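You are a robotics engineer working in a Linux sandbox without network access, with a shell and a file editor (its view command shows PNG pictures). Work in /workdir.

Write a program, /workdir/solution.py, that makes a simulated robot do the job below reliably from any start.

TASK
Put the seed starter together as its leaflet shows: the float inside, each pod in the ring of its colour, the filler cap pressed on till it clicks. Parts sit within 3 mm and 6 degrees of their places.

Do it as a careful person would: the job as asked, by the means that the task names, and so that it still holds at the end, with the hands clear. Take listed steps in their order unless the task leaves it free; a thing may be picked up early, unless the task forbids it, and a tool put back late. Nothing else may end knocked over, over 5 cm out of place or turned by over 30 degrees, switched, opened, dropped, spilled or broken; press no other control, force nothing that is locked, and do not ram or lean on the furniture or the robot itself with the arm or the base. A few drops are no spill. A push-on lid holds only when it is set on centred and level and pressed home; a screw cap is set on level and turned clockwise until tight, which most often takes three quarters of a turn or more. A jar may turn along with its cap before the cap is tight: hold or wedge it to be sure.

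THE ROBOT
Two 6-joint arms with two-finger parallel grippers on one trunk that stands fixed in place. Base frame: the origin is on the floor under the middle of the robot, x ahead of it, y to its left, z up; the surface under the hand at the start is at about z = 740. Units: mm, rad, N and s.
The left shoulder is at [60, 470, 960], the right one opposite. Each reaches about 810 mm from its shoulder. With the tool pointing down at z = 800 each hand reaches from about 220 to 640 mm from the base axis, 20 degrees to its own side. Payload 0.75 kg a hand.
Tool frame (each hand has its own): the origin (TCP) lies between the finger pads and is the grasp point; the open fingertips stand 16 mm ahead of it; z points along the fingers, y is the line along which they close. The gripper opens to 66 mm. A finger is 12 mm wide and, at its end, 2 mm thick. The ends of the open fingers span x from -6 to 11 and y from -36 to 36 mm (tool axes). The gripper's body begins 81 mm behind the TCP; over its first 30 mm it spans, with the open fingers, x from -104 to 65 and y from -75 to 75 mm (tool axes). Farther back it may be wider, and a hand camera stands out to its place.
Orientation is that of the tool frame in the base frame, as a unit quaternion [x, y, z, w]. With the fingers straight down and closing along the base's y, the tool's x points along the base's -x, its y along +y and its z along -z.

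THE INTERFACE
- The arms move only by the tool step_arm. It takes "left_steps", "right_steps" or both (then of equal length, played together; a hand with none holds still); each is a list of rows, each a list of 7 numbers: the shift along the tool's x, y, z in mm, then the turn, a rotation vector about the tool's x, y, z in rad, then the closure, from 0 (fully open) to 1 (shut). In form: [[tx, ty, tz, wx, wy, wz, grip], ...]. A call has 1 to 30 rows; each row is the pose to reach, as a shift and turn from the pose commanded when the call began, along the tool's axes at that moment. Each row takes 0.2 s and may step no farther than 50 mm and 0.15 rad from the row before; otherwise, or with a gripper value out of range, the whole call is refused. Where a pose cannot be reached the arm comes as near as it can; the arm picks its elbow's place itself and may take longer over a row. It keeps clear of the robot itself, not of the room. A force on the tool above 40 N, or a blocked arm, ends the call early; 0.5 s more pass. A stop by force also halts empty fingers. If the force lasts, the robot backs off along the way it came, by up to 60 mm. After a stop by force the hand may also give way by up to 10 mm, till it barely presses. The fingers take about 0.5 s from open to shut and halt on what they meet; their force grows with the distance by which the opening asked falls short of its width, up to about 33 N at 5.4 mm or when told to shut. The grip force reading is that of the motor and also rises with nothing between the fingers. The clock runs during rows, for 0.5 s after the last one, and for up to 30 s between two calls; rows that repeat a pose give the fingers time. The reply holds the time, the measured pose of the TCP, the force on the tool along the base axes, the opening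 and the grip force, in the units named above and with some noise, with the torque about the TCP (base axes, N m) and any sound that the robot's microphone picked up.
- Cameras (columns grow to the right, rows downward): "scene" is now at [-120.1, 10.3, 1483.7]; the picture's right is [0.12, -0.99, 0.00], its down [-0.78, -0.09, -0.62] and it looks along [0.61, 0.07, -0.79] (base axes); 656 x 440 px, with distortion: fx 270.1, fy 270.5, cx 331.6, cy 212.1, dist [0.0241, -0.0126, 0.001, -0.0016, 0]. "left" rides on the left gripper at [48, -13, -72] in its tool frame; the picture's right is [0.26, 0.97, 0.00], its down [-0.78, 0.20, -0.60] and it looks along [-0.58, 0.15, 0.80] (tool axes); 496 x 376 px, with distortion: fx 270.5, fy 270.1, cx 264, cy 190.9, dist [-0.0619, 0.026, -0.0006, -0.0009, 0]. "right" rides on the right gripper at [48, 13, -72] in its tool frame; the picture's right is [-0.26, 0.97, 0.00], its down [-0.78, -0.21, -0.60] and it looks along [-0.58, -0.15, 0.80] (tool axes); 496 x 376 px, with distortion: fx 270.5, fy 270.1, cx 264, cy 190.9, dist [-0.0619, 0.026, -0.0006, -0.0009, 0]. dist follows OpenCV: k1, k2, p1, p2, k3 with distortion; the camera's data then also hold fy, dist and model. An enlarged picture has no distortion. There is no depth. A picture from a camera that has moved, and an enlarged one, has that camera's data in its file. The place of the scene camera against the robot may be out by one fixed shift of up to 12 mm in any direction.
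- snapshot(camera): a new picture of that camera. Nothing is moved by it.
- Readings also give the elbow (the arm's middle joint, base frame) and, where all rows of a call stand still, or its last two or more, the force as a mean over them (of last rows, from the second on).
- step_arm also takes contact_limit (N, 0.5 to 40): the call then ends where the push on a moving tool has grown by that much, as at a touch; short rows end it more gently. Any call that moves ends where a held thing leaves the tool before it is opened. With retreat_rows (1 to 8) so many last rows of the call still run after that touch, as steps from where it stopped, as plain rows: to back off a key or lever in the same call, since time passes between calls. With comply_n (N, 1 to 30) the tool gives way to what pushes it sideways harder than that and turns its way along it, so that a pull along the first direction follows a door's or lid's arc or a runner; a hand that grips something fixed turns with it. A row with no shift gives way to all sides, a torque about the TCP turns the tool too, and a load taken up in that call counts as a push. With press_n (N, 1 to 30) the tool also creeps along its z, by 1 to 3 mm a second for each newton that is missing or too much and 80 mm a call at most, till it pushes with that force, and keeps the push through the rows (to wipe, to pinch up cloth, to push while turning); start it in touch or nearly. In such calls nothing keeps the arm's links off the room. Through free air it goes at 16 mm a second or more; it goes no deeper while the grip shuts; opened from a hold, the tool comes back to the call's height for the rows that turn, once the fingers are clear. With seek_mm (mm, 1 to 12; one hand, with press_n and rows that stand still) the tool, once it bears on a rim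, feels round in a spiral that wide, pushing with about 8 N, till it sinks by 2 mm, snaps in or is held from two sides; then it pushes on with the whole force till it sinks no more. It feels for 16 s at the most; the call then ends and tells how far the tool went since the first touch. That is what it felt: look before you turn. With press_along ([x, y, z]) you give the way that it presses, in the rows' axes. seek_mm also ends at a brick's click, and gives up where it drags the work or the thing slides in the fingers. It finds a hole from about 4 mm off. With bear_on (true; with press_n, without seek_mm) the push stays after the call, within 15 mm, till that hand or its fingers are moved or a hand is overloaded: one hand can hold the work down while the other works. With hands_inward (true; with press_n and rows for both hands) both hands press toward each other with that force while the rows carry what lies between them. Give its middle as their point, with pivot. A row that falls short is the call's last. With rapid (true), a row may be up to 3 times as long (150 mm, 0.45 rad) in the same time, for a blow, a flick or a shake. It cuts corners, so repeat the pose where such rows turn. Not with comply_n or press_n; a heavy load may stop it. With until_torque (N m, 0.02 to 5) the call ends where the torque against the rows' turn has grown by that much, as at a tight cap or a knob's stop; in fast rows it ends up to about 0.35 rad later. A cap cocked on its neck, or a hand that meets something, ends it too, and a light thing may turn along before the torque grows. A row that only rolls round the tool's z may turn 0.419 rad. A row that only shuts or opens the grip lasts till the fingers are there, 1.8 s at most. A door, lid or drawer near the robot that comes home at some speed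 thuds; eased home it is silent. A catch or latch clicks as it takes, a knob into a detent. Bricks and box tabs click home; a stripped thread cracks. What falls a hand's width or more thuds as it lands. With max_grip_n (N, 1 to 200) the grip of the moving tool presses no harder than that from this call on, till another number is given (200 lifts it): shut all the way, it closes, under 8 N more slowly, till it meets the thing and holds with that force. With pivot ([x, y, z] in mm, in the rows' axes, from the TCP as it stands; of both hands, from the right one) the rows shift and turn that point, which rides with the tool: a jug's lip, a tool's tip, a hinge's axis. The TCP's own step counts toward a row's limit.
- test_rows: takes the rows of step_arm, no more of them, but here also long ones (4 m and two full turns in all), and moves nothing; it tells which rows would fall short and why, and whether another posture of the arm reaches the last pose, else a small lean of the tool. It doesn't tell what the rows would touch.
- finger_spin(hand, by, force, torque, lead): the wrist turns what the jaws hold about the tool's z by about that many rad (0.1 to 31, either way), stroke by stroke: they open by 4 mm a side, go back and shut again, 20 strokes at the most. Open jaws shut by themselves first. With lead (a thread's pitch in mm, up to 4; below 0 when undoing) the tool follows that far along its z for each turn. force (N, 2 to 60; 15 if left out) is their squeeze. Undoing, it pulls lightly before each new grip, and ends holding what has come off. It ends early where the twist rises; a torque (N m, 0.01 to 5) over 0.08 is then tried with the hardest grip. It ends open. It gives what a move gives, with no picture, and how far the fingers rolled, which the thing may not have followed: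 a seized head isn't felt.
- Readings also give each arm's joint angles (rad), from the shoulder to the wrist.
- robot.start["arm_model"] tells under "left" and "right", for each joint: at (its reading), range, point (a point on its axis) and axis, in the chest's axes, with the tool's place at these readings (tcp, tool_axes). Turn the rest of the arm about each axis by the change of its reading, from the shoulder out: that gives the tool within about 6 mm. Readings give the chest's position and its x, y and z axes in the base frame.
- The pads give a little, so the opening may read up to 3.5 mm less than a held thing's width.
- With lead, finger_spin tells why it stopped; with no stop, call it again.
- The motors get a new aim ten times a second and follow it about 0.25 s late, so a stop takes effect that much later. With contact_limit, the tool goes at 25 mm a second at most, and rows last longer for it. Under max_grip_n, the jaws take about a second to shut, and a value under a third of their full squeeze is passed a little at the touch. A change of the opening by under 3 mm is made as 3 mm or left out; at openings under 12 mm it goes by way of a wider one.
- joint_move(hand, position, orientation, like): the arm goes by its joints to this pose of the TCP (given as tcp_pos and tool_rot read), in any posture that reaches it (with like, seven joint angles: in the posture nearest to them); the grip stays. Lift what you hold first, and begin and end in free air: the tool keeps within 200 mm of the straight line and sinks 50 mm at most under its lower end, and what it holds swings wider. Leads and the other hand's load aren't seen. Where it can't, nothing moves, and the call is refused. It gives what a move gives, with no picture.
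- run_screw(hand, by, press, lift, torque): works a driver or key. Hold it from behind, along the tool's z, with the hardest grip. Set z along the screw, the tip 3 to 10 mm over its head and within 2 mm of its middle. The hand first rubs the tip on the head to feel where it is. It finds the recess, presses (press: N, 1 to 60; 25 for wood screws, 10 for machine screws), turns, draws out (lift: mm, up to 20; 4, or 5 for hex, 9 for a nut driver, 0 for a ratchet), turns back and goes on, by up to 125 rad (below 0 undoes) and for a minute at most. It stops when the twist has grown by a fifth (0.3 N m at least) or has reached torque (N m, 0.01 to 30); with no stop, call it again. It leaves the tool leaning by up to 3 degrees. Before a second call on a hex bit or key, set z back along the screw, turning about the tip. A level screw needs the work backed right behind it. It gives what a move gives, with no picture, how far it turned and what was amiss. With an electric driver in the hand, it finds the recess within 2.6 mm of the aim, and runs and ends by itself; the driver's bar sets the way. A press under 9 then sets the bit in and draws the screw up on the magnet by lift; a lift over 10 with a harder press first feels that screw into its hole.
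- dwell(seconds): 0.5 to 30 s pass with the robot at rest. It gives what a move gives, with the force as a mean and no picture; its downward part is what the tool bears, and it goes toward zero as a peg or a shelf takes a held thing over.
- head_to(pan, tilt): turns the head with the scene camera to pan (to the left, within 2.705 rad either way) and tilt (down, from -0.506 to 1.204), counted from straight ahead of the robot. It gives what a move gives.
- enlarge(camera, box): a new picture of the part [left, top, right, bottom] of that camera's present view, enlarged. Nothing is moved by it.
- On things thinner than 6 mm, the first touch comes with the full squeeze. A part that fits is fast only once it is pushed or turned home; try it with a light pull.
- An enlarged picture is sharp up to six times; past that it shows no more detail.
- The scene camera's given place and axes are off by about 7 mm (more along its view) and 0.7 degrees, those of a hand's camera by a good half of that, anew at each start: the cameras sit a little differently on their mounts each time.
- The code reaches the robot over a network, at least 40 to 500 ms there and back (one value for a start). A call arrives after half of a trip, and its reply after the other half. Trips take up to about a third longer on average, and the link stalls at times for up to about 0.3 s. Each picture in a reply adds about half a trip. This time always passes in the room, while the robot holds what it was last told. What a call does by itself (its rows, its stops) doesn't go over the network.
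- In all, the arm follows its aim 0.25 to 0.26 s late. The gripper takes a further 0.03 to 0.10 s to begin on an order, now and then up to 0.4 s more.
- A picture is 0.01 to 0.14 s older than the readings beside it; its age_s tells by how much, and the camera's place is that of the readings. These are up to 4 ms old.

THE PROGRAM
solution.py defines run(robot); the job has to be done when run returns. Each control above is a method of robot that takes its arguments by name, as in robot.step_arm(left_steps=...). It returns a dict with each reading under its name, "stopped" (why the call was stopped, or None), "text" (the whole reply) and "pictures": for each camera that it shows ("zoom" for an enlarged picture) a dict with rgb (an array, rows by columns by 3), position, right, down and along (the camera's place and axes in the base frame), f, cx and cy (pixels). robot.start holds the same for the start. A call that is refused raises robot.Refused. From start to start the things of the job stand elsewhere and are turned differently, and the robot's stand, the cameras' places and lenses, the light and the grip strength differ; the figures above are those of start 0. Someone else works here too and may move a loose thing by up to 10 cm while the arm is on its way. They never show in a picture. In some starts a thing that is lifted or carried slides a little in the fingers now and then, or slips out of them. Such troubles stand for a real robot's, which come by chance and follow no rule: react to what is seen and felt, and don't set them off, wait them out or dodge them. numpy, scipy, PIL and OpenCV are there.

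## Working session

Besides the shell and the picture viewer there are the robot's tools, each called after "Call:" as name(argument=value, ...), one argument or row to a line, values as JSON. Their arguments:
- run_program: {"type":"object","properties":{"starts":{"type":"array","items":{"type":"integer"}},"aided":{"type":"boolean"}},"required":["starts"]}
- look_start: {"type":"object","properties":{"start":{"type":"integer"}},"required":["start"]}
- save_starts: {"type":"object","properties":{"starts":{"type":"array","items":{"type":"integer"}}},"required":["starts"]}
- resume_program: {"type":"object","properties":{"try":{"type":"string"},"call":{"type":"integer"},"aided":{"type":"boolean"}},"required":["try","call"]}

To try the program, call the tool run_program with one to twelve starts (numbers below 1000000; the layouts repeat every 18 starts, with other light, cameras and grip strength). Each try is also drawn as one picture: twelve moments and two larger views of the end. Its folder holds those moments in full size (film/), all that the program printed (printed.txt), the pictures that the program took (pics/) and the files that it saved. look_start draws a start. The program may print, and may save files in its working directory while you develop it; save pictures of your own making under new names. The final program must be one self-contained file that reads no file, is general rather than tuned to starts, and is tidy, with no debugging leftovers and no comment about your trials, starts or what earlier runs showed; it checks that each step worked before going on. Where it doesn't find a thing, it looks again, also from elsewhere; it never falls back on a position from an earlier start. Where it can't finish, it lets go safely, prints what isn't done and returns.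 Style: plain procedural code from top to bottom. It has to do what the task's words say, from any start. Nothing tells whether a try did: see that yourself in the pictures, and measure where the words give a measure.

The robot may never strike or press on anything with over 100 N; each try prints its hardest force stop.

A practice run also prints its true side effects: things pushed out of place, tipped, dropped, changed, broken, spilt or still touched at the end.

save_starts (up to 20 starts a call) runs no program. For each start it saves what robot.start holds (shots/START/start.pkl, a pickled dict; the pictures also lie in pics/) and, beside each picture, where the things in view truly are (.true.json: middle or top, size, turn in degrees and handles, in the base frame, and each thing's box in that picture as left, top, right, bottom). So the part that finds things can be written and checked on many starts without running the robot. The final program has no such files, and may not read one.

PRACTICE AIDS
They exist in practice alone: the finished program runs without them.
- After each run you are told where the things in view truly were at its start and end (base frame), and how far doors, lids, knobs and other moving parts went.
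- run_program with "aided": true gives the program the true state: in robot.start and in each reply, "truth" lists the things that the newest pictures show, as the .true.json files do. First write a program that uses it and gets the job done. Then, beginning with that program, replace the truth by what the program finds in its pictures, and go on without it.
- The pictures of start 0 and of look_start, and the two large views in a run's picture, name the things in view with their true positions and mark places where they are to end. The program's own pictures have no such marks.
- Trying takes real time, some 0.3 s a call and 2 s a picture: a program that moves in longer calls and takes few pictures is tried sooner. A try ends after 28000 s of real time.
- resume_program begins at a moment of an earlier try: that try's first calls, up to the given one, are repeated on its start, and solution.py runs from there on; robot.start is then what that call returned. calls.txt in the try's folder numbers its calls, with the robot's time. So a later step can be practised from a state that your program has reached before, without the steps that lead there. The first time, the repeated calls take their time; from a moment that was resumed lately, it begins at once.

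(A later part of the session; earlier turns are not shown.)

```bash
cd /workdir; cat src/70_moves.py; cat src/40_parts.py
```

```text
# ---------------------------------------------------------------- moving clear of things

PINCH = np.array([3.5, 0, 12])  # where the fingertips meet a thing, in the tool's frame


def hand_points(gap):
    """Points all over a gripper, in the tool's frame."""
    along = np.linspace(0, 1, 7)[:, None, None, None]
    points = np.vstack([(piece + along * (piece[:, None] - piece)).reshape(-1, 3) for piece in gripper_pieces(gap)])
    cells = np.round(points / np.where(points[:, 2:] > -40, 4, 12))
    return points[np.unique(np.c_[cells, points[:, 2] > -40], axis=0, return_index=True)[1]]


def clearance(points, T, things):
    """How far points that ride with the tool at T stay from the things, the table and the robot's own plate."""
    points = apply(T, points)
    near = [thing for thing in things if norm(thing["T"][:2, 3] - T[:2, 3]) < (260 if thing["kind"] in ROUND else 400)]
    return min(distance(points, near), points[:, 2].min() - TABLE,
               np.maximum(points[:, 0] - 175, points[:, 2] - 836).min())


def raised(hand, T, height):
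    """The pose lifted to a height, and drawn in toward the shoulder as far as the arm's reach needs."""
    T = shifted(T, (0, 0, max(height - T[2, 3], 0)))
    inward = unit((SHOULDER[hand] - T[:3, 3]) * (1, 1, 0))
    return min((shifted(T, inward * way) for way in range(0, 240, 15)), key=lambda P: max(strain(hand, P), 0.98))


def travel(robot, hand, goal):
    """Takes the tool to a true pose, by the lowest way that keeps it and its load clear."""
    arm = ARM[hand]
    if norm(goal[:3, 3] - tool(hand)[:3, 3]) > 120:
        arm.update(shift=np.zeros(3), twist=np.eye(3))
    start, points, things = tool(hand), hand_points(arm["gap"]), known(arm["held"])
    if arm["held"]:
        points = np.vstack([points, apply(arm["hold"], skin(arm["held"]["kind"]))])
    ends = [(T[:3, 3], clearance(points, T, things)) for T in (start, goal)]
    routes = []
    for height in np.arange(min(start[2, 3], goal[2, 3]), 1160, 30):
        stations = [joints(hand, T)[0] for T in (start, raised(hand, start, height), raised(hand, goal, height), goal)]
        spare = 0
        for a, b in zip(stations, stations[1:]):
            for q in np.linspace(a, b, int(np.abs(b - a).max() / 0.04) + 2)[1:]:
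                T = true_pose(hand, forward(hand, q))
                need = min(25, *[room - 2 + 0.3 * norm(T[:3, 3] - end) for end, room in ends])
                spare = min(spare, clearance(points, T, things) - need)
        routes.append((spare, stations[1:]))
        if spare > -3:
            break
    spare, stations = max(routes, key=lambda route: route[0])
    note("travel", hand, goal[:3, 3], "height", height, "spare", spare, [round(room) for _, room in ends])  #D
    go_to_joints(robot, hand, stations)


def parked(hand):
    return np.abs(ARM[hand]["q"] - PARK).max() < 0.08


def park(robot, hand):
    if not parked(hand):
        travel(robot, hand, true_pose(hand, forward(hand, PARK)))


def vantages(hand, point, headings, leans, ways, up=0.0):
    """Tool poses from which its camera shows a point, so far up from the middle of its picture: (how far, pose)."""
    points, found = hand_points(66), []
    for heading, lean, way in product(headings, leans, ways):
        R = rz(heading) @ ry(-np.radians(lean)) @ np.diag([-1, 1, -1])
        T = pose(point, R) @ pose(-apply(ARM[hand]["mount"], (0, -up * way, way)))
        if strain(hand, T) < 0.9 and clearance(points, T, known(*in_hands())) > 30:
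            found.append((way - lean, T))
    return [T for _, T in sorted(found, key=lambda option: option[0])]


def watch(robot, hand, point, busy):
    """Brings a free hand to where its camera shows a point from the side, well off the busy points."""
    points, busy = hand_points(66), cKDTree(busy)
    for T in vantages(hand, point, [-np.sign(SHOULDER[hand][1]) * np.pi / 2], (10, 20, 30), range(170, 330, 20)):
        if busy.query(apply(T, points))[0].min() > 45:
            ARM[hand]["grip"] = 0.0
            return travel(robot, hand, T)


def look_over(robot, hand, point, leans=(0, 15, 30)):
    """Brings a free hand to where its camera shows the table round a point. Tells whether it could."""
    heading = np.arctan2(*(point - SHOULDER[hand])[1::-1])
    options = [T for T in vantages(hand, point, [heading], leans, range(260, 460, 30), 0.3) if T[2, 3] > TABLE + 160]
    if options:
        ARM[hand]["grip"] = 0.0
        travel(robot, hand, options[0])
    return bool(options)


# ---------------------------------------------------------------- looking from the hand


def locate(robot, hand):
    """Takes a picture with the hand's camera, and corrects the tool's pose by the known things in it."""
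    view, held, T = hand_view(robot, hand), ARM[hand]["held"], tool(hand)
    centre, sigma = pose(apply(T, (0, 0, 20))), doubt(hand)
    group, others = shapes(known(held), centre), shapes([held] if held else [])
    shift, turn = max(sigma[0], 2.5), np.radians(max(sigma[3], 0.8))
    results = []
    for search, rise, roll in ((0, 0, 0), (1, 0, 0), (0, 1.3, 0), (0, -1.3, 0), (1, 0, 1.3), (1, 0, -1.3), (1, 0, 2.6),
                               (1, 0, -2.6)):
        guess = nudged(centre, np.r_[0, 0, rise * shift, T[:3, 2] * roll * turn])
        found = fit(view, group, guess, sigma, others, search * 2.5 * np.hypot(shift, 300 * turn),
                    (min(2 * shift, 10), 5, 4, 3, 2, 2))
        surprise = norm(difference(found["T"], centre) / np.repeat([shift, turn], 3))
        results.append((found["share"] * found["strength"] * (1 - 0.01 * surprise ** 2), found))
        if found["share"] > 0.75 and found["count"] > 100 * len(results) ** 0.5 or found["visible"] < 30:
            break
    best = max(results, key=lambda result: result[0])[1]
    note("locate", len(results), sigma[2:4], difference(centre, best["T"]) / DEGREES, best["share"], best["count"])  #D
    view["score"] = best
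    if best["share"] > 0.55 and best["count"] > 50:
        correct(hand, centre @ inv(best["T"]) @ T)
        ARM[hand]["seen"] = shifted(ARM[hand]["read"], (0, 0, min(15 * sigma[0], 50)))
        view["T"] = tool(hand) @ ARM[hand]["mount"]
    return view


def surplus(scores, share):
    """How many more edge points agree than a share of them."""
    return sum((score["share"] - share) * score["visible"] for score in scores)


def sighted(hand, motion, scores):
    """Corrects a tool's pose by what its camera showed, and learns from it if the fit was a clear one."""
    T = motion @ tool(hand)
    if sum(score["count"] for score in scores) > 100 and surplus(scores, 0.62) > 0:
        learn(hand, T)
    correct(hand, T)


def get_bearings(robot, hand):
    """Learns an arm's errors from well above the table, before it comes near anything."""
    large = [thing["T"][:3, 3] for thing in known() if thing["kind"] in ("tank", "deck", "tray", "lamp")]
    large.sort(key=lambda point: norm(point - SHOULDER[hand]))
    for point, leans in zip(large * 2, [(0, 10), (30, 20)] * 3):
        if ARM[hand]["sightings"] < 3 and look_over(robot, hand, point, leans):
            view = locate(robot, hand)
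            sighted(hand, pose(), [view["score"]])
            keep_picture(view, hand)  #D
    park(robot, hand)
    if not ARM[hand]["sightings"]:
        raise Setback(f"the {hand} hand's camera does not show the things as it should")


def search_by_hand(robot, thing):
    """Looks for a lost part from the hands, at a few more places each time, beginning where it last was."""
    grid = [np.array([x, y, TABLE]) for x in (280, 460, 640) for y in range(-450, 451, 180)]
    points = [np.r_[thing["last"][:2], TABLE], *sorted(grid, key=lambda point: norm(point - thing["last"]))]
    for _ in range(4):
        point = points[thing["searches"] % len(points)]
        thing["searches"] += 1
        hand = min(HANDS, key=lambda hand: norm(point - SHOULDER[hand]))
        if look_over(robot, hand, point):
            view = locate(robot, hand)
            keep_picture(view, hand)  #D
            park(robot, hand)
            if seek(flattened([view]), thing, np.clip(point[:2] + [[-150], [150]], *np.transpose(AREA)).T):
                return
    thing["disproved"] = thing["disproved"][1:]


def motions(steps, centre):
    return [nudged(centre, step) @ inv(centre) for step in steps]


def look_at(robot, hand, thing):
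    """Finds a standing thing and the tool against each other."""
    view = locate(robot, hand)
    parts = assembly() if thing["kind"] == "tank" else [thing]
    centre, rest = thing["T"], known(*parts)
    found = fit(view, shapes(parts, centre), centre, [3, 3, 2, 1, 1, 1], shapes(rest))
    if thing["fallen"]:
        found = best_attitude(view, thing, (25, 50), 15)
    elif found["share"] < 0.6:
        moved = fit_from_afar(view, shapes(parts, centre), centre, [8, 8, 1, 0.5, 0.5, 3], shapes(rest), 12)
        found = max(found, moved, key=weight_of)
    sure = found["sigma"] if thing["fallen"] else [4, 4, 1, 0.5, 0.5, 0.7 if thing["kind"] == "post" else 2]
    sights = [(view, shapes(parts, centre), shapes(rest), (-1, 1), 3),
              (view, shapes(rest, centre), shapes(parts), (-1, 0), 3)]
    beliefs = [belief_of(doubt(hand), tool(hand), centre), belief_of(sure, centre, centre)]
    steps, _, scores = adjust(sights, centre, beliefs, [np.zeros(6), difference(found["T"], centre)], (2.5, 2, 1.5, 1.5))
    note("look_at", name_of(thing), *(steps / DEGREES), [(round(s["share"], 2), s["count"]) for s in scores])  #D
    keep_picture(view, hand)  #D
    if scores[0]["share"] < 0.45 or thing["kind"] == "dome" and milkiness(view, thing, found["T"]) < 0.4:
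        thing["misses"] += 1
        if thing["kind"] != "tank" and (thing["fallen"] or thing["misses"] > 1):
            disprove(thing)
        raise Setback(f"the {name_of(thing)} is not where it was")
    tool_motion, motion = motions(steps, centre)
    sighted(hand, tool_motion, scores)
    move_along(parts, motion)
    keep_picture(view, hand)  #D


# How far the parts that carry others may have moved unseen (3 x mm, 3 x degrees).
PLAY = dict(tank=[0.5, 0.5, 0.2, 0.1, 0.1, 0.2], deck=[1, 1, 0.3, 0.1, 0.1, 0.4], pod=[1, 1, 0.4, 0.7, 0.7, 0.1],
            post=[0.5, 0.5, 1, 0.6, 0.6, 1])


SLIDE = np.array([3, 1, 3, 2, 5, 2])  # how a held thing may slide and swing between the fingers


def belief_in_hand(thing, grip, scale):
    """The weight of a held thing's step between the fingers. They keep the post from twisting."""
    twist = belief_of([1e3] * 5 + [0.2 if thing["kind"] == "post" else 1e3], thing["T"], thing["T"])
    return belief_of(SLIDE * scale, grip, thing["T"]) + twist


def slide_seen(view, thing, grip):
    """The step by which a held thing has slid or swung between the fingers, if their camera clearly shows one."""
    centre, long = thing["T"], thing["kind"] == "post"
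    sight = view, shapes([thing], centre), (), [1], np.inf
    belief = belief_in_hand(thing, grip, (3, 1, 3, 1, 1, 1) if long else 1)
    rises = (-10, -15, 5, 10, -20, -25, -30, -35)[:8 if long else 4]
    results = []
    for guess in [None, *product((0,), (0, -5), (0, 8, -8, 16, -16)), *product((0,), rises, (0,)),
                  (0, 0, 25), (0, 0, -25), (-5, 0, 0), (5, 0, 0)]:
        along, rise, swing = guess or (0, 0, 0)
        start = nudged(grip, np.r_[grip[:3, 0] * along + (0, 0, rise), grip[:3, 1] * np.radians(swing)])
        steps, _, (score,) = adjust([sight], centre, [belief], [difference(start @ inv(grip) @ centre, centre)],
                                    (5, 3, 2, 1.5, 1) if guess else (2, 1.5, 1))
        evidence = score["visible"] * (score["strength"] - 0.1) * (1 - 0.004 * steps[0] @ belief @ steps[0])
        if not guess or score["share"] > 0.5:
            results.append((evidence * (1 if guess else 1.2 if long else 1.5), steps[0]))
        if not guess and score["share"] > (0.85 if long else 0.7):
            break
    note("  slides", [round(r[0]) for r in results])  #D
    return max(results, key=lambda result: result[0])[1]


def check_hold(hand, view):
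    """Sees how the held thing lies between the fingers."""
    arm = ARM[hand]
    arm["held"]["T"] = nudged(arm["held"]["T"], slide_seen(view, arm["held"], tool(hand) @ pose(PINCH)))
    arm["hold"] = inv(tool(hand)) @ arm["held"]["T"]


def layers(base):
    """The things that carry one another from the tank up to base, each with all that moves only as it does."""
    found, above = [], []
    while base:
        found.insert(0, [part for part in load_of(base) if not any(part is other for other in above)])
        base, above = base["on"], load_of(base)
    return found


def observe(robot, hand, thing, base):
    """Finds a part, held or just let go, the tool and the part's base against each other: from that hand, from the
    head, and from the other hand if it is watching."""
    arm, helper, groups = ARM[hand], OTHER[hand], layers(base)
    held = arm["held"] is thing
    scene = zoom(robot, (thing["T"][:3, 3] + one("tank")["T"][:3, 3] + (0, 0, 80)) / 2, 440)
    if not refit_assembly(scene, 10, 1.6):
        raise Setback("the tank is not where it was")
    by_tool, by_slide, by_helper, *by_play = np.eye(3 + len(groups))
    by_group = np.cumsum(by_play, axis=0)
    eyes = [(locate(robot, hand), by_tool), (scene, 0)]
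    if not parked(helper):
        eyes.append((locate(robot, helper), by_helper))
    if held:
        check_hold(hand, eyes[0][0])
    grip, centre = tool(hand) @ pose(PINCH), thing["T"]
    beliefs = [belief_of(doubt(hand), grip, centre),
               belief_in_hand(thing, grip, 0.6) if held else belief_of([2, 2, 2, 3, 3, 2], centre, centre),
               belief_of(doubt(helper), tool(helper), centre),
               *[belief_of(PLAY[group[0]["kind"]], group[0]["T"], centre) for group in groups]]
    sights = [(view, shapes([thing], centre), shapes(known(thing)), held * by_tool + by_slide - eye_moves, widest)
              for (view, eye_moves), widest in zip(eyes, (2 if held else 6, 5, 8))]
    sights += [(view, shapes(group, centre), shapes(known(*group)), moves - eye_moves, widest)
               for group, moves in zip(groups, by_group) for (view, eye_moves), widest in zip(eyes, (3, 2, 4))]
    steps, _, scores = adjust(sights, centre, beliefs, np.zeros((len(beliefs), 6)), WIDE)
    note("observe", *(steps[[0, 1, -1]] / DEGREES), [(round(s["share"], 2), s["count"]) for s in scores])  #D
    keep_picture(eyes[0][0], hand), keep_picture(scene)  #D
    bearings = [scores[len(eyes) + k::len(eyes)] for k in range(len(eyes))]
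    if max(score["share"] * (score["count"] > 8) for score in scores[:len(eyes)]) < (0.28 if held else 0.35):
        raise Setback(f"the {name_of(thing)} is not seen where it should be")
    if surplus(bearings[0], 0.45) < -30:
        raise Setback(f"the {hand} hand's camera does not show the tank as it should")
    tool_motion, slide, helper_motion = motions(steps[:3], centre)
    thing["T"] = slide @ centre
    arm["hold"] = inv(tool(hand)) @ thing["T"]
    sighted(hand, tool_motion, bearings[0])
    if not parked(helper):
        sighted(helper, helper_motion, bearings[2])
        keep_picture(eyes[2][0], helper)  #D
    for group, motion in zip(groups, motions(by_group @ steps, centre)):
        move_along(group, motion)
    keep_picture(eyes[0][0], hand), keep_picture(scene)  #D

# ---------------------------------------------------------------- the parts (origin under the middle, x to the back)

TABLE = 740.0
COLOURS = ("red", "yellow", "blue")
RINGS = [(x, y) for x in (42, -42) for y in (103, 37, -29)]
TRAY_HOLES = dict(pod=[(x, y, 7) for x in (34, -34) for y in (95, 27, -41)], post=[(19.5, -105, 4)])


def block(x, half, z, corner, bevel, rim=None, lines=None, hides=True):
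    """A box with rounded upright corners and bevelled edges."""
    profile = [(0, z[0]), (corner - bevel, z[0]), (corner, z[0] + bevel), (corner, z[1] - bevel),
               (corner - bevel, z[1]), (0, z[1])]
    return solid(profile, (x, 0, 0), (half[0] - corner, half[1] - corner), rim, lines, hides=hides)


def dark_patch(x, half, z):
    return solid([(0.2, z), (0.01, z)], (x, 0, 0.05), half, lines={1: ("light", 1)}, hides=False)


def shape_of(kind, colour=None, seated=False):
    if kind == "tank":
        wall = [(0, 0), (8.5, 0), (8.5, 84.5), (8, 85), (5.5, 85), (5.5, 4), (0, 4)]
        ledge = [(0, 70), (0.1, 70), (0.1, 75.3), (0, 75.3)]
        guide = [(15.2, 4), (19.6, 4), (19.6, 23.6), (15.2, 23.6), (15.2, 4)]
        return [solid(wall, core=(76.5, 136.5), lines={3: ("light", -1), 4: ("faint", 1)}),
                solid([(0, -0.7), (8.5, -0.7), (8.5, 80)], core=(76.5, 136.5), rim="any", hides=False),
                *[solid(ledge, (x, 0, 0), (2.9, 132), lines={2: ("faint", -1)}) for x in (-79, 79)],
                solid(guide, (40, -100, 0), lines={2: ("light", -1), 3: ("light", 1)}),
                block(104, (19.5, 23.5), (0, 74.5), 3, 0.5, lines={4: ("light", -1)}),
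                dark_patch(104, (8.7, 11.5), 74.5)]
    if kind == "deck":
        rings = [solid([(26.4, 6), (21.4, 6)], (x, y, 0.25), lines={0: (c, -1), 1: not seated and (c, 1)}, hides=False)
                 for (x, y), c in zip(RINGS, colour or ["light"] * 6)]
        return [block(0, (80, 140), (0, 6), 6, 0.6, None if seated else "dark"), block(0, (6, 25), (6, 28), 2, 1),
                solid([(12, 6), (15.7, 6), (15.7, 16.6), (12, 16.6), (12, 6)], (-36, -100, 0))] + rings
    if kind == "lamp":
        return [block(0, (25.2, 120), (0, 21), 5.5, 1.8, "light"), block(55, (40, 14), (2.5, 21), 5.5, 1.8, "light"),
                block(104, (17.3, 18.2), (0, 26), 5.5, 0.8, "light"), dark_patch(0, (6.1, 100.3), 21),
                dark_patch(104, (5.2, 8.2), 26)]
    if kind == "tray":
        return [block(0, (60.3, 130.3), (0, 24), 10, 0.8, lines={4: ("any", -1)})]
    if kind == "post":
        tenon = [(0, 180), (1.55, 180), (1.55, 203), (0.05, 206), (0, 206)]
        return [block(0, (8, 11), (0, 180), 0.3, 0.1, "any", {3: ("any", 1)}),
                solid(tenon, core=(3.5, 6.5), rim="any", lines={2: ("any", 1), 3: ("any", 1)})]
    if kind == "pod":  # once it is seated, its outline is lost against the ring
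        body = [(0, 0), (14.2, 0), (18.7, 45.6), (22, 45.6), (22, 59), (18.2, 59), (18.2, 63), (16.5, 66), (15, 66), (0, 66)]
        return [solid(body, rim=None if seated else colour, lines={8: ("light" if seated else colour, 1)}),
                solid(body, lines={4: ("any", 1), 7: ("any", 1)}, hides=False, fine=True)]
    if kind == "dome":
        return [solid([(0, 2.7), (21.4, 2.7), (21.4, 21), (14, 30), (0, 30)], rim="pale"),
                solid([(0, 0), (21.4, 0), (21.4, 2.7), (0, 2.7)], rim="any", lines={2: ("dark", 1)}, fine=True)]
    if kind == "cap":
        body = [(0, 0), (20.1, 0), (20.1, 15.2), (18.4, 18), (0, 18)]
        return [solid(body, rim="teal"), solid(body, lines={2: ("any", 1), 3: ("any", 1)}, hides=False, fine=True)]
    return [solid([(0, 0), (12.5, 0), (14, 1.5), (14, 25), (12.8, 26.5), (6, 26.5), (6, 94), (3, 100), (0, 100)],
                  rim="orange")]


# Rough bodies for keeping clear: (x, y, half length in x, in y, corner radius, bottom, top).
BULK = {
    "tank": [(0, 0, 85, 145, 8, 0, 4), (40, -100, 20, 20, 20, 4, 24), (104, 0, 20, 24, 3, 0, 75),
             *[(x, 0, 3, 145, 0, 4, 85) for x in (-82, 82)], *[(0, y, 85, 3, 0, 4, 85) for y in (-142, 142)]],
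    "deck": [(0, 0, 80, 140, 6, 0, 6), (0, 0, 6, 25, 2, 6, 28), (-36, -100, 16, 16, 16, 6, 17)],
    "lamp": [(0, 0, 25, 120, 5, 0, 21), (55, 0, 40, 14, 5, 2, 21), (104, 0, 18, 18, 5, 0, 26)],
    "tray": [(0, 0, 60, 130, 10, 0, 24)],
    "post": [(0, 0, 8, 11, 0, 0, 206)],
    "pod": [(0, 0, 15, 15, 15, 0, 77), (0, 0, 18, 18, 18, 25, 64), (0, 0, 22, 22, 22, 46, 59)],
    "dome": [(0, 0, 21.5, 21.5, 21.5, 0, 21), (0, 0, 16, 16, 16, 0, 31)],
    "cap": [(0, 0, 20, 20, 20, 0, 18)],
    "float": [(0, 0, 14, 14, 14, 0, 27), (0, 0, 6, 6, 6, 0, 100)],
}
TOPS = dict(tank=(4, 85), deck=(6,), tray=(24,), lamp=(21,))  # the levels on which a part may land
# How a part may lie after a fall: tipped and rolled (degrees), and how high its origin is then.
FALLS = dict(pod=[(80, 0, 14)], float=[(96, 0, 16.5)], dome=[(90, 0, 21.4), (180, 0, 30)], cap=[(90, 0, 20)],
             post=[(90, 0, 8), (90, 90, 11)])


def finger_edges(gap):
    """The edges of both fingers that their camera sees, in the tool's frame."""
    edges = []
    for side in (-1, 1):
        front, back, root, knuckle = np.array([(9.3, 0.5, 17.7), (-0.85, 0, 17.1), (-20.2, 5.3, -36.6),
                                               (17.5, 18.9, -24.5)]) * (1, side, 1) + (0, side * gap / 2, 0)
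        edges += [wire(front, back, (0, -side, 1), "dark"), wire(back, root, (-1, -side, 0), "dark"),
                  wire(front, knuckle, (1, side, 1), "dark")]
    return edges


def gripper_pieces(gap):
    """Corners of the convex pieces of a gripper in the tool's frame: two fingers, then the body."""
    finger = np.array([(10, 0, 17.7), (-1.5, 0, 17.7), (10, 2.5, 16), (-1.5, 2.5, 16), (-25, 6, -50), (-22, 26, -50),
                       (20, 24, -35), (15, 6, -37), (24, 26, -47), (24, 7, -56), (24, 28, -56)], float)
    fingers = [finger * (1, side, 1) + (0, side * gap / 2, 0) for side in (-1, 1)]
    box = np.array([(x, y, z) for x in (0, 1) for y in (0, 1) for z in (0, 1)])
    return fingers + [low + box * np.subtract(high, low) for low, high in
                      [((-28, -gap / 2 - 30, -85), (28, gap / 2 + 30, -50)), ((-104, -75, -111), (65, 75, -81)),
                       ((30, -28, -100), (68, 28, -64)), ((-45, -45, -230), (45, 45, -111))]]
```

```bash
cd /workdir; cat src/10_geom.py src/20_arm.py src/50_views.py; cat dev/hooks.py
```

```text
from contextlib import suppress
from functools import cache
from itertools import islice, product

import cv2
import numpy as np
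from scipy.linalg import block_diag
from scipy.optimize import linear_sum_assignment
from scipy.spatial import cKDTree
from scipy.spatial.transform import Rotation

# ---------------------------------------------------------------- poses (4 x 4 matrices, mm)

DEGREES = np.r_[1, 1, 1, [np.pi / 180] * 3]


def rot(vector):
    return Rotation.from_rotvec(vector).as_matrix()


def rotvec(R):
    return Rotation.from_matrix(R).as_rotvec()


def rx(a):
    c, s = np.cos(a), np.sin(a)
    return np.array([[1, 0, 0], [0, c, -s], [0, s, c]])


def ry(a):
    c, s = np.cos(a), np.sin(a)
    return np.array([[c, 0, s], [0, 1, 0], [-s, 0, c]])


def rz(a):
    c, s = np.cos(a), np.sin(a)
    return np.array([[c, -s, 0], [s, c, 0], [0, 0, 1]])


def pose(p=(0, 0, 0), R=None):
    T = np.eye(4)
    T[:3, 3] = p
    if R is not None:
        T[:3, :3] = R
    return T


def inv(T):
    return np.linalg.inv(T)


def apply(T, points):
    return np.asarray(points, float) @ T[:3, :3].T + T[:3, 3]


def shifted(T, shift):
    return pose(T[:3, 3] + shift, T[:3, :3])


def nudged(T, step):
    """T moved by step = (shift, turn about its own origin), both along the outer axes."""
    return pose(T[:3, 3] + step[:3], rot(step[3:]) @ T[:3, :3])


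def difference(A, B):
    """The step that takes B to A."""
    return np.r_[A[:3, 3] - B[:3, 3], rotvec(A[:3, :3] @ B[:3, :3].T)]


def yaw_of(T):
    return np.arctan2(T[1, 0] - T[0, 1], T[0, 0] + T[1, 1])


def lean_of(T):
    return np.arccos(np.clip(T[2, 2], -1, 1))


def unit(v):
    return v / (np.linalg.norm(v, axis=-1, keepdims=True) + 1e-12)


def norm(v):
    return float(np.linalg.norm(v))


# ---------------------------------------------------------------- the arms

HANDS = ("left", "right")
OTHER = {"left": "right", "right": "left"}
SHOULDER = {"left": np.array([60.0, 470, 960]), "right": np.array([60.0, -470, 960])}
UPPER_ARM, FOREARM, HAND = np.array([59.55, 0, 300]), 300.0, 199.7
WRIST_TO_TOOL = np.array([[0, 0, 1.0], [0, 1, 0], [-1, 0, 0]])
JOINT_LAG = np.array([[-2, 4, 2, -2, -5, -2], [3, 27, 18, 2, 6, 2]]) * 1e-3  # reading less command: rising, falling
JOINT_JUMP = np.array([2.5, 3, 3.5, 3, 3.5, 3]) * 1e-3  # how far a sticking joint lands from its aim
STIFFNESS = np.array([43, 265, 227, 10, 37, 10]) * 1e3  # N mm a radian
ERRORS = np.r_[[0.03] * 6, np.tile(DEGREES, 2) * np.repeat([5, 0.5, 3, 1], 3)]  # likely sizes: joints, base, tool
SIGHTING = np.repeat([1.8, 0.7], 3)  # how far one sighting of the tool strays from them
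MIDDLE = np.array([450.0, 0, 800])
PARK = np.array([0, 0.1, 1.5, 0, 1.45, 0])
ARM = {}


class Setback(Exception):
    """A step did not go as planned."""


def forward(hand, q):
    upper = rz(q[0]) @ ry(q[1])
    fore = upper @ ry(q[2] - np.pi / 2)
    wrist = fore @ rx(q[3]) @ ry(q[4]) @ rx(q[5])
    return pose(SHOULDER[hand] + upper @ UPPER_ARM + fore[:, 0] * FOREARM + wrist[:, 0] * HAND, wrist @ WRIST_TO_TOOL)


def backward(hand, T):
    """The joint angles for a tool pose as it would be read, and the wrist's distance from the shoulder."""
    wrist = T[:3, 3] - T[:3, 2] * HAND - SHOULDER[hand]
    upper, stretch = norm(UPPER_ARM), norm(wrist)
    d = np.clip(stretch, 100, upper + FOREARM - 1)
    waist, rise = np.arctan2(wrist[1], wrist[0]), np.arctan2(wrist[2], np.hypot(wrist[0], wrist[1]))
    shoulder = np.arctan2(UPPER_ARM[2], UPPER_ARM[0]) - rise \
        - np.arccos((upper ** 2 + d * d - FOREARM ** 2) / (2 * upper * d))
    pitch = np.arccos((FOREARM ** 2 + d * d - upper ** 2) / (2 * FOREARM * d)) - rise
    M = (rz(waist) @ ry(pitch)).T @ T[:3, :3] @ WRIST_TO_TOOL.T
    return np.array([waist, shoulder, pitch + np.pi / 2 - shoulder, np.arctan2(M[1, 0], -M[2, 0]),
                     np.arccos(np.clip(M[0, 0], -1, 1)), np.arctan2(M[0, 1], M[0, 2])]), stretch


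def effect_of_joints(hand, q, tip):
    """The step of a point of the tool for each radian of each joint."""
    here = forward(hand, q) @ pose(tip)
    return np.stack([difference(forward(hand, q + 1e-4 * e) @ pose(tip), here) / 1e-4 for e in np.eye(6)], axis=1)


def expected(hand, read):
    """The pose of a tool that reads so, by what is learnt of the errors of its joints, its base and its own mount."""
    arm = ARM[hand]
    return arm["base"] @ forward(hand, backward(hand, read)[0] + arm["errors"][:6]) @ arm["tip"]


def effect_of_errors(hand):
    """How these errors move the tool as it stands."""
    arm, base = ARM[hand], np.eye(6)
    base[:3, 3:] = np.cross(np.eye(3), arm["read"][:3, 3] - MIDDLE).T
    return np.c_[effect_of_joints(hand, arm["q"], (0, 0, 0)), base, np.kron(np.eye(2), arm["read"][:3, :3])]


def true_pose(hand, read):
    T = expected(hand, read)
    return pose(T[:3, 3] + ARM[hand]["shift"], T[:3, :3] @ ARM[hand]["twist"])


def joints(hand, T):
    """The joint readings for a true tool pose, and the wrist's distance from the shoulder."""
    arm = ARM[hand]
    T = pose(T[:3, 3] - arm["shift"], T[:3, :3] @ arm["twist"].T)
    q, stretch = backward(hand, inv(arm["base"]) @ T @ inv(arm["tip"]))
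    return q - arm["errors"][:6], stretch


def tool(hand):
    """Where the tool truly is, by its reading and what the cameras showed of its error."""
    return true_pose(hand, ARM[hand]["read"])


def learn(hand, T):
    """Updates the arm's errors by a sighting of the tool at T. A surprising sighting counts less."""
    arm, effect = ARM[hand], effect_of_errors(hand)
    surprise, spread = difference(T, expected(hand, arm["read"])), effect @ arm["spread"] @ effect.T
    noise = np.diag((SIGHTING * DEGREES) ** 2)
    noise *= max(1, surprise @ np.linalg.solve(spread + noise, surprise) / 5)
    gain = arm["spread"] @ effect.T @ inv(spread + noise)
    arm["sightings"] += 1
    arm["errors"], arm["spread"] = arm["errors"] + gain @ surprise, arm["spread"] - gain @ effect @ arm["spread"]
    arm["base"], arm["tip"] = nudged(pose(MIDDLE), arm["errors"][6:12]) @ pose(-MIDDLE), nudged(pose(), arm["errors"][12:])


def correct(hand, T):
    """Takes T for the true pose of the tool as it stands."""
    arm, guess = ARM[hand], expected(hand, ARM[hand]["read"])
    arm["shift"], arm["twist"] = T[:3, 3] - guess[:3, 3], guess[:3, :3].T @ T[:3, :3]
    arm["seen"] = arm["read"]
    if arm["held"]:
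        arm["held"]["T"] = T @ arm["hold"]


def way_unseen(hand):
    """How far the tool went since it was last seen."""
    step = difference(ARM[hand]["read"], ARM[hand]["seen"])
    return norm(step[:3]) + 300 * norm(step[3:])


def doubt(hand):
    """How sure the tool's pose is (3 x mm, 3 x degrees)."""
    effect = effect_of_errors(hand)
    most = np.sqrt((np.diag(effect @ ARM[hand]["spread"] @ effect.T) / DEGREES ** 2).reshape(2, 3).max(axis=1))
    return np.repeat(np.minimum((0.8, 0.3) + way_unseen(hand) * np.array([0.03, 0.008]),
                                np.hypot(most, (2.2, 0.6)).clip(0, (9, 3.5))), 3)


def strain(hand, T):
    """How awkward a true tool pose is for the arm; from 1 on it is not used."""
    q, stretch = joints(hand, T)
    return max((stretch - 500) / 94, (0.6 - q[4]) / 0.42, (q[4] - 1.6) / 0.45, (0.25 - q[1]) / 0.23,
               (q[1] - 0.9) / 0.28, (q[2] - 2.3) / 0.6, abs(q[3]) - 0.4, (abs(q[5]) - 1.5) / 1.3,
               (abs(q[0]) - 1.3) / 0.4, 0)


def take_in(reply):
    for hand in HANDS:
        arm = ARM[hand]
        arm["angles"] = reply[hand + "_joint angles"]
        arm["q"] = np.delete(arm["angles"], 2) * ([-1, 1, 1, -1, 1, -1] if hand == "left" else 1)
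        arm["read"] = pose(reply[hand + "_tcp_pos"], forward(hand, arm["q"])[:3, :3])
        arm["gap"] = reply[hand + "_finger_gap"]
        arm["force"] = np.array(reply[hand + "_contact_force"])
        if arm["held"]:
            arm["held"]["T"] = tool(hand) @ arm["hold"]
    return reply


def take_command(robot, hand):
    """Makes the commanded pose known, by commanding one just over the pose that is read, or else nearer to rest."""
    arm = ARM[hand]
    for share in (0, 0.05, 0.15, 0.3):
        arm["command"] = shifted(forward(hand, arm["q"] + share * (PARK - arm["q"])), (0, 0, 10))
        with suppress(robot.Refused):
            take_in(robot.joint_move(hand=hand, position=arm["command"][:3, 3].tolist(), like=arm["angles"],
                                     orientation=Rotation.from_matrix(arm["command"][:3, :3]).as_quat().tolist()))
            arm["stopped"] = False
            return
    raise Setback(f"the {hand} arm is stuck")


def command_for(hand, q):
    """The commanded pose for joint angles, which must be within the joints' ranges, or nearly."""
    within = np.clip(q, *ARM[hand]["range"].T)
    if np.abs(within - q).max() > 0.05:
        raise Setback(f"the {hand} arm cannot reach so far")
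    return forward(hand, within)


def play(robot, hand, commands, **options):
    """Sends commanded poses as rows."""
    arm = ARM[hand]
    poses = [arm["command"]]
    for T in commands:
        start, step = poses[-1], difference(T, poses[-1])
        count = int(max(norm(step[:3]) / 48, norm(step[3:]) / 0.14)) + 1
        poses += [nudged(start, step * (k + 1) / count) for k in range(count)]
    for first in range(1, len(poses), 30):
        chunk = [inv(arm["command"]) @ T for T in poses[first:first + 30]]
        rows = [[*map(float, T[:3, 3]), *map(float, rotvec(T[:3, :3])), arm["grip"]] for T in chunk]
        reply = take_in(robot.step_arm(**{hand + "_steps": rows}, **options))
        arm["clicked"] |= "snap" in reply["text"] or "click" in reply["text"]
        arm["command"] = poses[first:first + 30][-1]
        arm["stopped"] = reply["stopped"] or "out of reach" in reply["text"] and "a pose is out of reach"
        if arm["stopped"]:
            raise Setback(f"the {hand} arm was stopped: {arm['stopped']}")


def follow(robot, hand, path, push=None, tip=(0, 0, 0)):
    """Goes through joint angles, commanding each joint ahead by what its friction will hold it back.
    With push, the joints are also wound up so that the point tip of the tool presses down with that force."""
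    arm = ARM[hand]
    last, lag = arm["q"], arm["q"] - backward(hand, arm["command"])[0]
    lag = np.clip(lag, arm["lag"][0] - 0.005, arm["lag"][1] + 0.005)
    commands, run = [], np.zeros(6)
    for q, force in zip(path, np.broadcast_to(push or 0 if np.ndim(push) == 0 else push, len(path))):
        move = q - last
        lag += np.clip(np.where(move > 0, *arm["lag"]) - lag, -6 * np.abs(move), 6 * np.abs(move))
        run = np.where(run * move >= 0, run, 0) + move
        wound = effect_of_joints(hand, q, tip)[2] * force / STIFFNESS if force else 0
        commands.append(command_for(hand, q - lag - wound))
        last = q
    play(robot, hand, commands)
    if push is None:
        miss = np.clip(arm["q"] - last, -0.01, 0.01)
        arm["lag"] += 0.25 * miss * np.array([run > 0.015, run < -0.015])


def eased(count):
    s = np.arange(1, count + 1) / count
    return 0.35 * s + 0.65 * s * s * (3 - 2 * s)


def glide(robot, hand, goal, pace=20.0, **options):
    """Takes the tool straight to a true pose, by about pace mm a row."""
    start = tool(hand)
    step = difference(goal, start)
    count = int(max(norm(step[:3]), 300 * norm(step[3:])) / pace) + 2
    follow(robot, hand, [joints(hand, nudged(start, step * s))[0] for s in eased(count)], **options)


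def settle(robot, hand, goal, tip, leeway, tries=8):
    """Brings the point tip of the tool to within leeway (3 x mm, 3 x degrees) of its place in the goal pose.
    The joints move in small jumps, so each try moves only those of them that promise the best result."""
    arm = ARM[hand]
    scale, before = np.array(leeway, float) * DEGREES, np.inf
    for attempt in range(tries + 1):
        miss = difference(goal @ pose(tip), tool(hand) @ pose(tip)) / scale
        note("  settle", miss * scale / DEGREES)  #D
        if max(norm(miss[:2]), *np.abs(miss[2:])) < 1 or attempt == tries:
            return
        left = (miss * scale)[:3]
        if norm(left) > 8 and norm(left - before) < 0.25 * norm(left):
            raise Setback(f"the {hand} hand is held up by something")
        before = left
        effect = effect_of_joints(hand, arm["q"], tip) / scale[:, None]
        options = []
        for subset in range(1, 64):
            used = (subset >> np.arange(6)) & 1
            A = effect * used
            move = np.linalg.solve(A.T @ A + np.eye(6) * 100, A.T @ miss)
            options.append((np.sum((miss - A @ move) ** 2) + np.sum((A * JOINT_JUMP) ** 2), subset, move))
        move = min(options)[2]
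        command = backward(hand, arm["command"])[0]
        slack = (arm["q"] - command - np.where(move > 0, *arm["lag"])) * np.sign(move)
        command += move + np.sign(move) * np.maximum(slack, 0) * (np.abs(move) > 5e-4)
        play(robot, hand, [command_for(hand, command)])


def set_jaws(robot, hand, gap, force=200):
    """Opens the jaws to gap, or with gap 0 shuts them with that force."""
    ARM[hand]["grip"] = float(np.clip(1 - gap / 66, 0, 1))
    play(robot, hand, [ARM[hand]["command"]] * (1 if gap else 3), max_grip_n=force)


# ---------------------------------------------------------------- taking pictures

SCENE = {}


def cover_arms(view, own=None):
    """Marks what the grippers and arms hide."""
    cover = np.zeros(view["image"].shape[:2], np.uint8)
    cube = np.array([(x, y, z) for x in (-1, 1) for y in (-1, 1) for z in (-1, 1)])
    for hand in HANDS:
        held = ARM[hand]["held"]
        gap = ARM[hand]["how"]["width"] if held else ARM[hand]["gap"]
        pieces = [apply(tool(hand), piece) for piece in gripper_pieces(gap)[:2 if hand == own else None]]
        if own is None:
            q = ARM[hand]["q"]
            links = [SHOULDER[hand], SHOULDER[hand] + rz(q[0]) @ ry(q[1]) @ UPPER_ARM, apply(tool(hand), (0, 0, -HAND))]
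            pieces += [np.vstack([a + 35 * cube, b + 35 * cube]) for a, b in zip(links, links[1:])]
        for piece in pieces:
            local = apply(inv(view["T"]), piece)
            if local[:, 2].min() > 3:
                pixels = to_pixels(view, local)
                cv2.fillConvexPoly(cover, cv2.convexHull(np.round(pixels).astype(np.int32)), 1)
    view["cover"] = cv2.dilate(cover, np.ones((7, 7), np.uint8))
    return view


def scene_box(robot, centre, width):
    """An enlarged picture of the scene camera, round a pixel of its whole picture."""
    size = np.array(SCENE["whole"]["image"].shape[1::-1])
    half = size * np.clip(width / size[0], 1 / 6, 1) / 2
    centre = np.clip(centre, half, size - half)
    box = [int(value) for value in (*(centre - half), *(centre + half))]
    view = make_view(robot.enlarge(camera="scene", box=box)["pictures"]["zoom"])
    view["T"] = SCENE["fix"] @ view["T"]
    return cover_arms(view)


def zoom(robot, point, span=300):
    """An enlarged picture of the scene camera, span mm wide, round a point."""
    whole = SCENE["whole"]
    return scene_box(robot, project(whole, point), span * whole["f"][0] / apply(inv(whole["T"]), point)[2])


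def flattened(views):
    """Pictures from one eye, redrawn as one picture of the table, as if the camera looked straight down."""
    eye = views[0]["T"][:3, 3]
    x, y = np.meshgrid(980 - np.arange(840.0), 680 - np.arange(1360.0), indexing="ij")
    ground = np.stack([x, y, np.full(x.shape, TABLE)], axis=-1).reshape(-1, 3)
    image, hidden, best = np.zeros(x.shape + (3,), np.float32), np.ones(x.shape, np.uint8), np.zeros(x.shape)
    for view in views:
        pixels = project(view, ground).reshape(x.shape + (2,))
        margin = np.minimum(pixels, np.array(view["image"].shape[1::-1]) - 1 - pixels).min(axis=-1)
        better = margin > best
        image[better] = sample(view["image"], pixels)[better]
        hidden[better] = sample(view["cover"], pixels)[better]
        best = np.maximum(best, margin)
    return dict(T=pose(eye, [[0, -1, 0], [-1, 0, 0], [0, 0, -1]]), f=np.full(2, eye[2] - TABLE), dist=[0] * 5,
                centre=np.array([680 - eye[1], 980 - eye[0]]), image=image, cover=hidden)


def overview(robot):
    """The whole table, from six enlarged pictures of the scene camera."""
    corners = project(SCENE["whole"], [(190, 560, TABLE), (190, -560, TABLE), (980, 0, TABLE)])
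    low, size = corners.min(axis=0), np.ptp(corners, axis=0)
    return flattened([scene_box(robot, low + size * (column / 6, row), 0.36 * size[0])
                      for row in (0.26, 0.74) for column in (1, 3, 5)])


def hand_view(robot, hand):
    view = make_view(robot.snapshot(camera=hand)["pictures"][hand])
    view["T"] = tool(hand) @ ARM[hand]["mount"]
    return cover_arms(view, hand)


def find_mount(robot, hand):
    """Finds how the hand's camera sits on the gripper, from the edges of the open fingers. The lightest of all
    pictures so far is kept for each pixel, so that only the fingers stay dark."""
    view = make_view(robot.snapshot(camera=hand)["pictures"][hand])
    view["image"] = ARM[hand]["backdrop"] = np.maximum(view["image"], ARM[hand]["backdrop"])
    view["T"] = inv(ARM[hand]["read"]) @ view["T"]
    fingers = [(finger_edges(ARM[hand]["gap"]), pose())]
    edges = edges_in_view(view, fingers, pose(), pitch=10)
    _, normals = edge_pixels(view, pose(), edges)
    shifts = np.stack(np.meshgrid(*[np.arange(-16, 17, 2.0)] * 3), axis=-1).reshape(-1, 1, 3)
    pixels = project(view, (edges[0] + shifts).reshape(-1, 3)).reshape(len(shifts), -1, 2)
    light = np.clip(cv2.GaussianBlur(view["image"].max(axis=-1), (0, 0), 1.5), 30, 130) / 100
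    score = (sample(light, pixels + 4 * normals) - sample(light, pixels - 4 * normals)).mean(axis=1)
    best = max((fit(view, fingers, pose(shift[0]), [5, 5, 5, 0.4, 0.4, 0.4], spreads=(6, 4, 3, 2, 1, 1))
                for shift in shifts[np.argsort(-score)[:8]]), key=lambda found: found["share"])
    ARM[hand]["mount"] = inv(best["T"]) @ view["T"]
    note("mount", hand, best["share"], best["strength"], difference(best["T"], pose()) / DEGREES)  #D
    return best["share"] > 0.95


def go_to_joints(robot, hand, stations):
    """Goes through the given joint angles at travelling speed."""
    stations = np.array([ARM[hand]["q"], *stations])
    fine = np.vstack([np.linspace(a, b, 12)[:-1] for a, b in zip(stations, stations[1:])] + [stations[-1]])
    tips = np.array([forward(hand, q)[:3, 3] for q in fine])
    rows = np.maximum(np.linalg.norm(np.diff(tips, axis=0), axis=1) / 34,
                      np.abs(np.diff(fine, axis=0) / [1, 1, 1, 1.3, 1.3, 1.3]).max(axis=1) / 0.075)
    rows = np.r_[0, np.cumsum(rows + 1e-6)]
    marks = eased(int(rows[-1]) + 2) * rows[-1]
    follow(robot, hand, np.stack([np.interp(marks, rows, column) for column in fine.T], axis=1))


def get_ready(robot, hand):
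    """Opens a hand, takes its arm aside and gets to know its camera."""
    set_jaws(robot, hand, 66)
    find_mount(robot, hand)
    for turn in (0, 0.3, 0.6):
        go_to_joints(robot, hand, [PARK - (turn * np.sign(SHOULDER[hand][1]), 0, 0, 0, 0, 0)])
        if find_mount(robot, hand):
            break
    ARM[hand]["ready"] = True



# ---- development hooks
import pickle, time, traceback
np.set_printoptions(suppress=True, precision=2, linewidth=220)
DEV = dict(log=[], clock=0.0, t0=time.time(), n=0)


def short(x):
    if isinstance(x, (float, np.floating)):
        return f"{x:.2f}"
    if isinstance(x, np.ndarray):
        return "[" + " ".join(f"{v:.1f}" for v in x.ravel()) + "]"
    if isinstance(x, (list, tuple)):
        return "(" + " ".join(str(short(v)) for v in x) + ")"
    return x


def note(*a):
    print(f"[{len(DEV['log'])} {DEV['clock']:.0f}s]", *[short(x) for x in a], flush=True, file=DEV["file"])


def keep_picture(view, hand=None):
    """Remembers the state beside a picture, so that it can be drawn afterwards."""
    call = max(k for k, (n, a, r) in enumerate(DEV["log"]) if a.get("camera") == (hand or "scene"))
    DEV["views"][call] = dict(T=tool(hand) @ ARM[hand]["mount"] if hand else view["T"], hand=hand,
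                              things=[(t["kind"], t["colour"], t["T"].copy(), t["shape"]) for t in known()],
                              arm={h: dict(ARM[h], held=bool(ARM[h]["held"]), goal=None, backdrop=0) for h in HANDS})


class Logged:
    def __init__(self, robot):
        self.robot, self.start, self.Refused = robot, robot.start, robot.Refused

    def __getattr__(self, name):
        def call(**k):
            r = getattr(self.robot, name)(**k)
            DEV["clock"] = r.get("clock", DEV["clock"])
            DEV["log"].append((name, k, dict(r, pictures={c: {a: b for a, b in p.items() if a != "rgb"} for c, p in r["pictures"].items()})))
            if name not in ("snapshot", "enlarge"):
                ex = [x for x in r["text"].split("\n") if not x.startswith(("clock", "left_", "right_", "chest", "head", "left joints", "right joints", "stops so"))]
                if ex or r["stopped"]:
                    note("!!", name, r["stopped"], ex)
            return r
        return call


_undone = undone


def undone():
    limit = DEV.get("limit", {})
    return [t for t in _undone() if sum(1 for o in THINGS if o["kind"] == t["kind"] and o["on"]) < limit.get(t["kind"], 9)]


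_survey = survey


def survey(robot, *a, **k):
    result = _survey(robot, *a, **k)
    DEV.setdefault("states", {})[DEV.get("base", 0) + len(DEV["log"])] = pickle.dumps(dict(
        things=[dict(t, shape=None) for t in THINGS if 0] or [(t["kind"], t["colour"], t["T"], [o is t["on"] for o in THINGS],
                 {a: b for a, b in t.items() if a not in ("kind", "colour", "T", "on", "shape", "before")} | dict(before=None)) for t in THINGS],
        arm={h: dict(ARM[h], backdrop=0, held=None, goal=None) for h in HANDS},
        scene=dict(SCENE, overview=None, whole=dict(SCENE["whole"], image=SCENE["whole"]["image"].shape, maps={}))))
    note("state", DEV.get("base", 0) + len(DEV["log"]))
    return result


def resume(base, text):
    import base64
    global begin, first_survey
    state = pickle.loads(base64.b64decode(text))
    DEV["base"] = base

    def begin(robot):
        ARM.update(state["arm"])
        SCENE.update(state["scene"])
        SCENE["whole"]["image"] = np.zeros(SCENE["whole"]["image"], np.float32)
        take_in(robot.start)

    def first_survey(robot):
        THINGS[:] = [dict(rest, kind=k, colour=c, T=T, on=None, shape=shape_of(k, c, any(on))) for k, c, T, on, rest in state["things"]]
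        for t, s in zip(THINGS, state["things"]):
            t["on"] = THINGS[s[3].index(True)] if any(s[3]) else None


_shape_of = shape_of


def shape_of(*a, **k):
    shape = _shape_of(*a, **k)
    shape[0]["args"] = a, k
    return shape


def _remember(name):
    plain = globals()[name]

    def wrapped(robot, hand, *things):
        index = lambda t: next((i for i, o in enumerate(THINGS) if o is t), None)
        DEV.setdefault("looks", []).append(pickle.dumps(dict(name=name, call=len(DEV["log"]), hand=hand, args=[index(t) for t in things],
            things=[dict(t, before=None, shape=t["shape"][0]["args"], on=index(t["on"])) for t in THINGS],
            arm={h: dict(ARM[h], backdrop=0, held=index(ARM[h]["held"]), goal=ARM[h].get("goal") and (index(ARM[h]["goal"][0]), ARM[h]["goal"][1])) for h in HANDS},
            scene=dict(SCENE, overview=None, whole=dict(SCENE["whole"], image=SCENE["whole"]["image"].shape, maps={})))))
        return plain(robot, hand, *things)
    globals()[name] = wrapped


_remember("observe"), _remember("look_at")
_run = run


def run(robot):
    DEV.update(log=[], views={}, t0=time.time(), file=open("notes.txt", "w") if not DEV.get("replay") else None)
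    c0 = time.process_time()
    try:
        _run(Logged(robot))
    except Exception:
        print(traceback.format_exc())
    note("real", time.time() - DEV["t0"], "cpu", time.process_time() - c0)
    DEV.get("replay") or pickle.dump((dict(robot.start, pictures={}), DEV["log"]), open("log.pkl", "wb"))
    DEV.get("replay") or pickle.dump(dict(DEV["views"], moves=DEV.get("moves"), states=DEV.get("states"), looks=DEV.get("looks")), open("views.pkl", "wb"))
```

```bash
cd /workdir; cat /tmp/c5.py; cat dev/brief.sh; grep -n "^def " src/30_vision.py; sed -n '/^def fit(/,$p' src/30_vision.py
```

```text
exec(open('/workdir/dev/lib.py').read())
import os,time
def note(*a):pass
for run in sys.argv[1:]:
    S=[s for s in looks(run) if s['name']=='observe' and s['things'][s['args'][0]]['kind']in('post','lamp')]
    for s in S[:1]:
        r,hand,(thing,base)=restore(run,s)
        v=zoom(r,(0,0,0),440);refit_assembly(v,10,1.6)
        line='';t0=time.time();D=one('deck')['T']
        for t in assembly():
            if t['kind']!='dome':continue
            place=min([D@pose((x,y,19.4)) for x,y in RINGS],key=lambda P:norm(P[:3,3]-t['T'][:3,3]))
            t['T']=place
            f=fit_thing(v,t,t['T'],[2,2,.7,1,1,1])
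            G=[fit_thing(v,t,T,FALLEN[1]) for T in askew_at(place)]
            g=max([f]+G,key=weight_of)
            m=middle_of('dome',place);ray=unit(m-v['T'][:3,3])
            line+=' | %.2f %.1f  %.2f %.1f w%.2f'%(f['share'],norm(np.cross(middle_of('dome',f['T'])-m,ray)),g['share'],norm(np.cross(middle_of('dome',g['T'])-m,ray)),weight_of(g)/weight_of(f))
        print(run,line)
#!/bin/bash
# brief.sh RUN : one line per part
for d in /workdir/runs/$1*; do echo "== $(basename $d)"; python3 - $d/notes.txt <<'PY'
import sys,re
out=[];cur=None
for l in open(sys.argv[1]):
    m=re.match(r'\[(\d+) (\d+)s\] (.*)',l)
    if not m:continue
    n,t,r=m.groups();w=r.split()
    if w[0]=='=====':cur=[f'{w[1]}@{n}'];out.append(cur)
    elif cur is None:continue
    elif w[0]=='lined':cur.append('l')
    elif w[0]=='wiggled':cur.append('W')
    elif w[0]=='seen':cur.append('s')
    elif w[0]=='press':cur.append('p')
    elif w[0]=='left':cur.append('(%.1f %.1f %.1f)'%tuple(map(float,w[1:4])))
    elif w[0] in('SETBACK','!!','lost','turned'):cur.append(f'\n   [{n}] {r[:200]}\n   ')
    elif w[0]=='real':cur.append(f'\n{t}s {r}')
print(' | '.join(c[0]+' '+''.join(c[1:]) for c in out))
PY
done
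4:def solid(profile, at=(0, 0, 0), core=(0, 0), rim=None, lines=None, hides=True, fine=False):
19:def wire(start, end, out, colour):
26:def inside(part, points):
35:def outline(core, radius, spacing):
50:def solid_edges(part, eye, spacing):
97:def crossed(points, ways, things):
125:def make_view(picture):
133:def to_pixels(view, points):
143:def project(view, points):
147:def on_plane(view, pixel, z):
157:def sample(image, pixels):
163:def likeness(rgb, colour):
184:def edges_in_view(view, group, T, others=(), pitch=4.0):
220:def edge_pixels(view, T, edges):
229:def contrast(inner, outer, colours):
240:def best_shift(view, T, edges, reach):
259:def match_edges(view, pixels, normals, colours, spread):
274:def edge_terms(view, T, edges, spread):
283:def belief_of(sigma, frame, centre):
291:def adjust(sights, centre, beliefs, steps, spreads):
326:def fit(view, group, T, sigma, others=(), search=0.0, spreads=(4, 2.5, 1.5, 1, 1)):
343:def weight_of(found):
348:def fit_from_afar(view, group, T, sigma, others, search):
def fit(view, group, T, sigma, others=(), search=0.0, spreads=(4, 2.5, 1.5, 1, 1)):
    """Lays a group on its edges in a view. sigma (3 x mm, 3 x degrees) is how sure its pose is beforehand,
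    search how far off (mm) it may be. Gives the pose, and the share and count of agreeing edge points."""
    belief, step = belief_of(sigma, pose(T[:3, 3]), T), np.zeros(6)
    edges = edges_in_view(view, group, T, others) if search else [()]
    if len(edges[0]) > 11:
        world = apply(T, edges[0])
        shift = best_shift(view, T, edges, search * view["f"][0] / norm(world.mean(axis=0) - view["T"][:3, 3]))
        pixels = project(view, world)
        moves = np.stack([(project(view, apply(nudged(T, 1e-3 * e), edges[0])) - pixels).ravel() * 1e3
                          for e in np.eye(6)], axis=1) / np.sqrt(len(pixels))
        wanted = np.tile(shift, len(pixels)) / np.sqrt(len(pixels))
        step = np.linalg.solve(moves.T @ moves + belief, moves.T @ wanted)
    steps, sure, scores = adjust([(view, group, others, [1], np.inf)], T, [belief], [step], spreads)
    return dict(scores[0], T=nudged(T, steps[0]), sure=sure)


def weight_of(found):
    """How much speaks for a fit."""
    return found["strength"] * found["visible"] ** 0.5 if found else 0


def fit_from_afar(view, group, T, sigma, others, search):
    """As a fit from afar may catch the wrong one of two edges, it is made again with a short reach."""
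    far = fit(view, group, T, sigma, others, search, WIDE)
    near = [fit(view, group, start, sigma, others, search, WIDE[2:]) for start in (T, far["T"]) if far["share"] < 0.85]
    return max([far, *near], key=weight_of)
```

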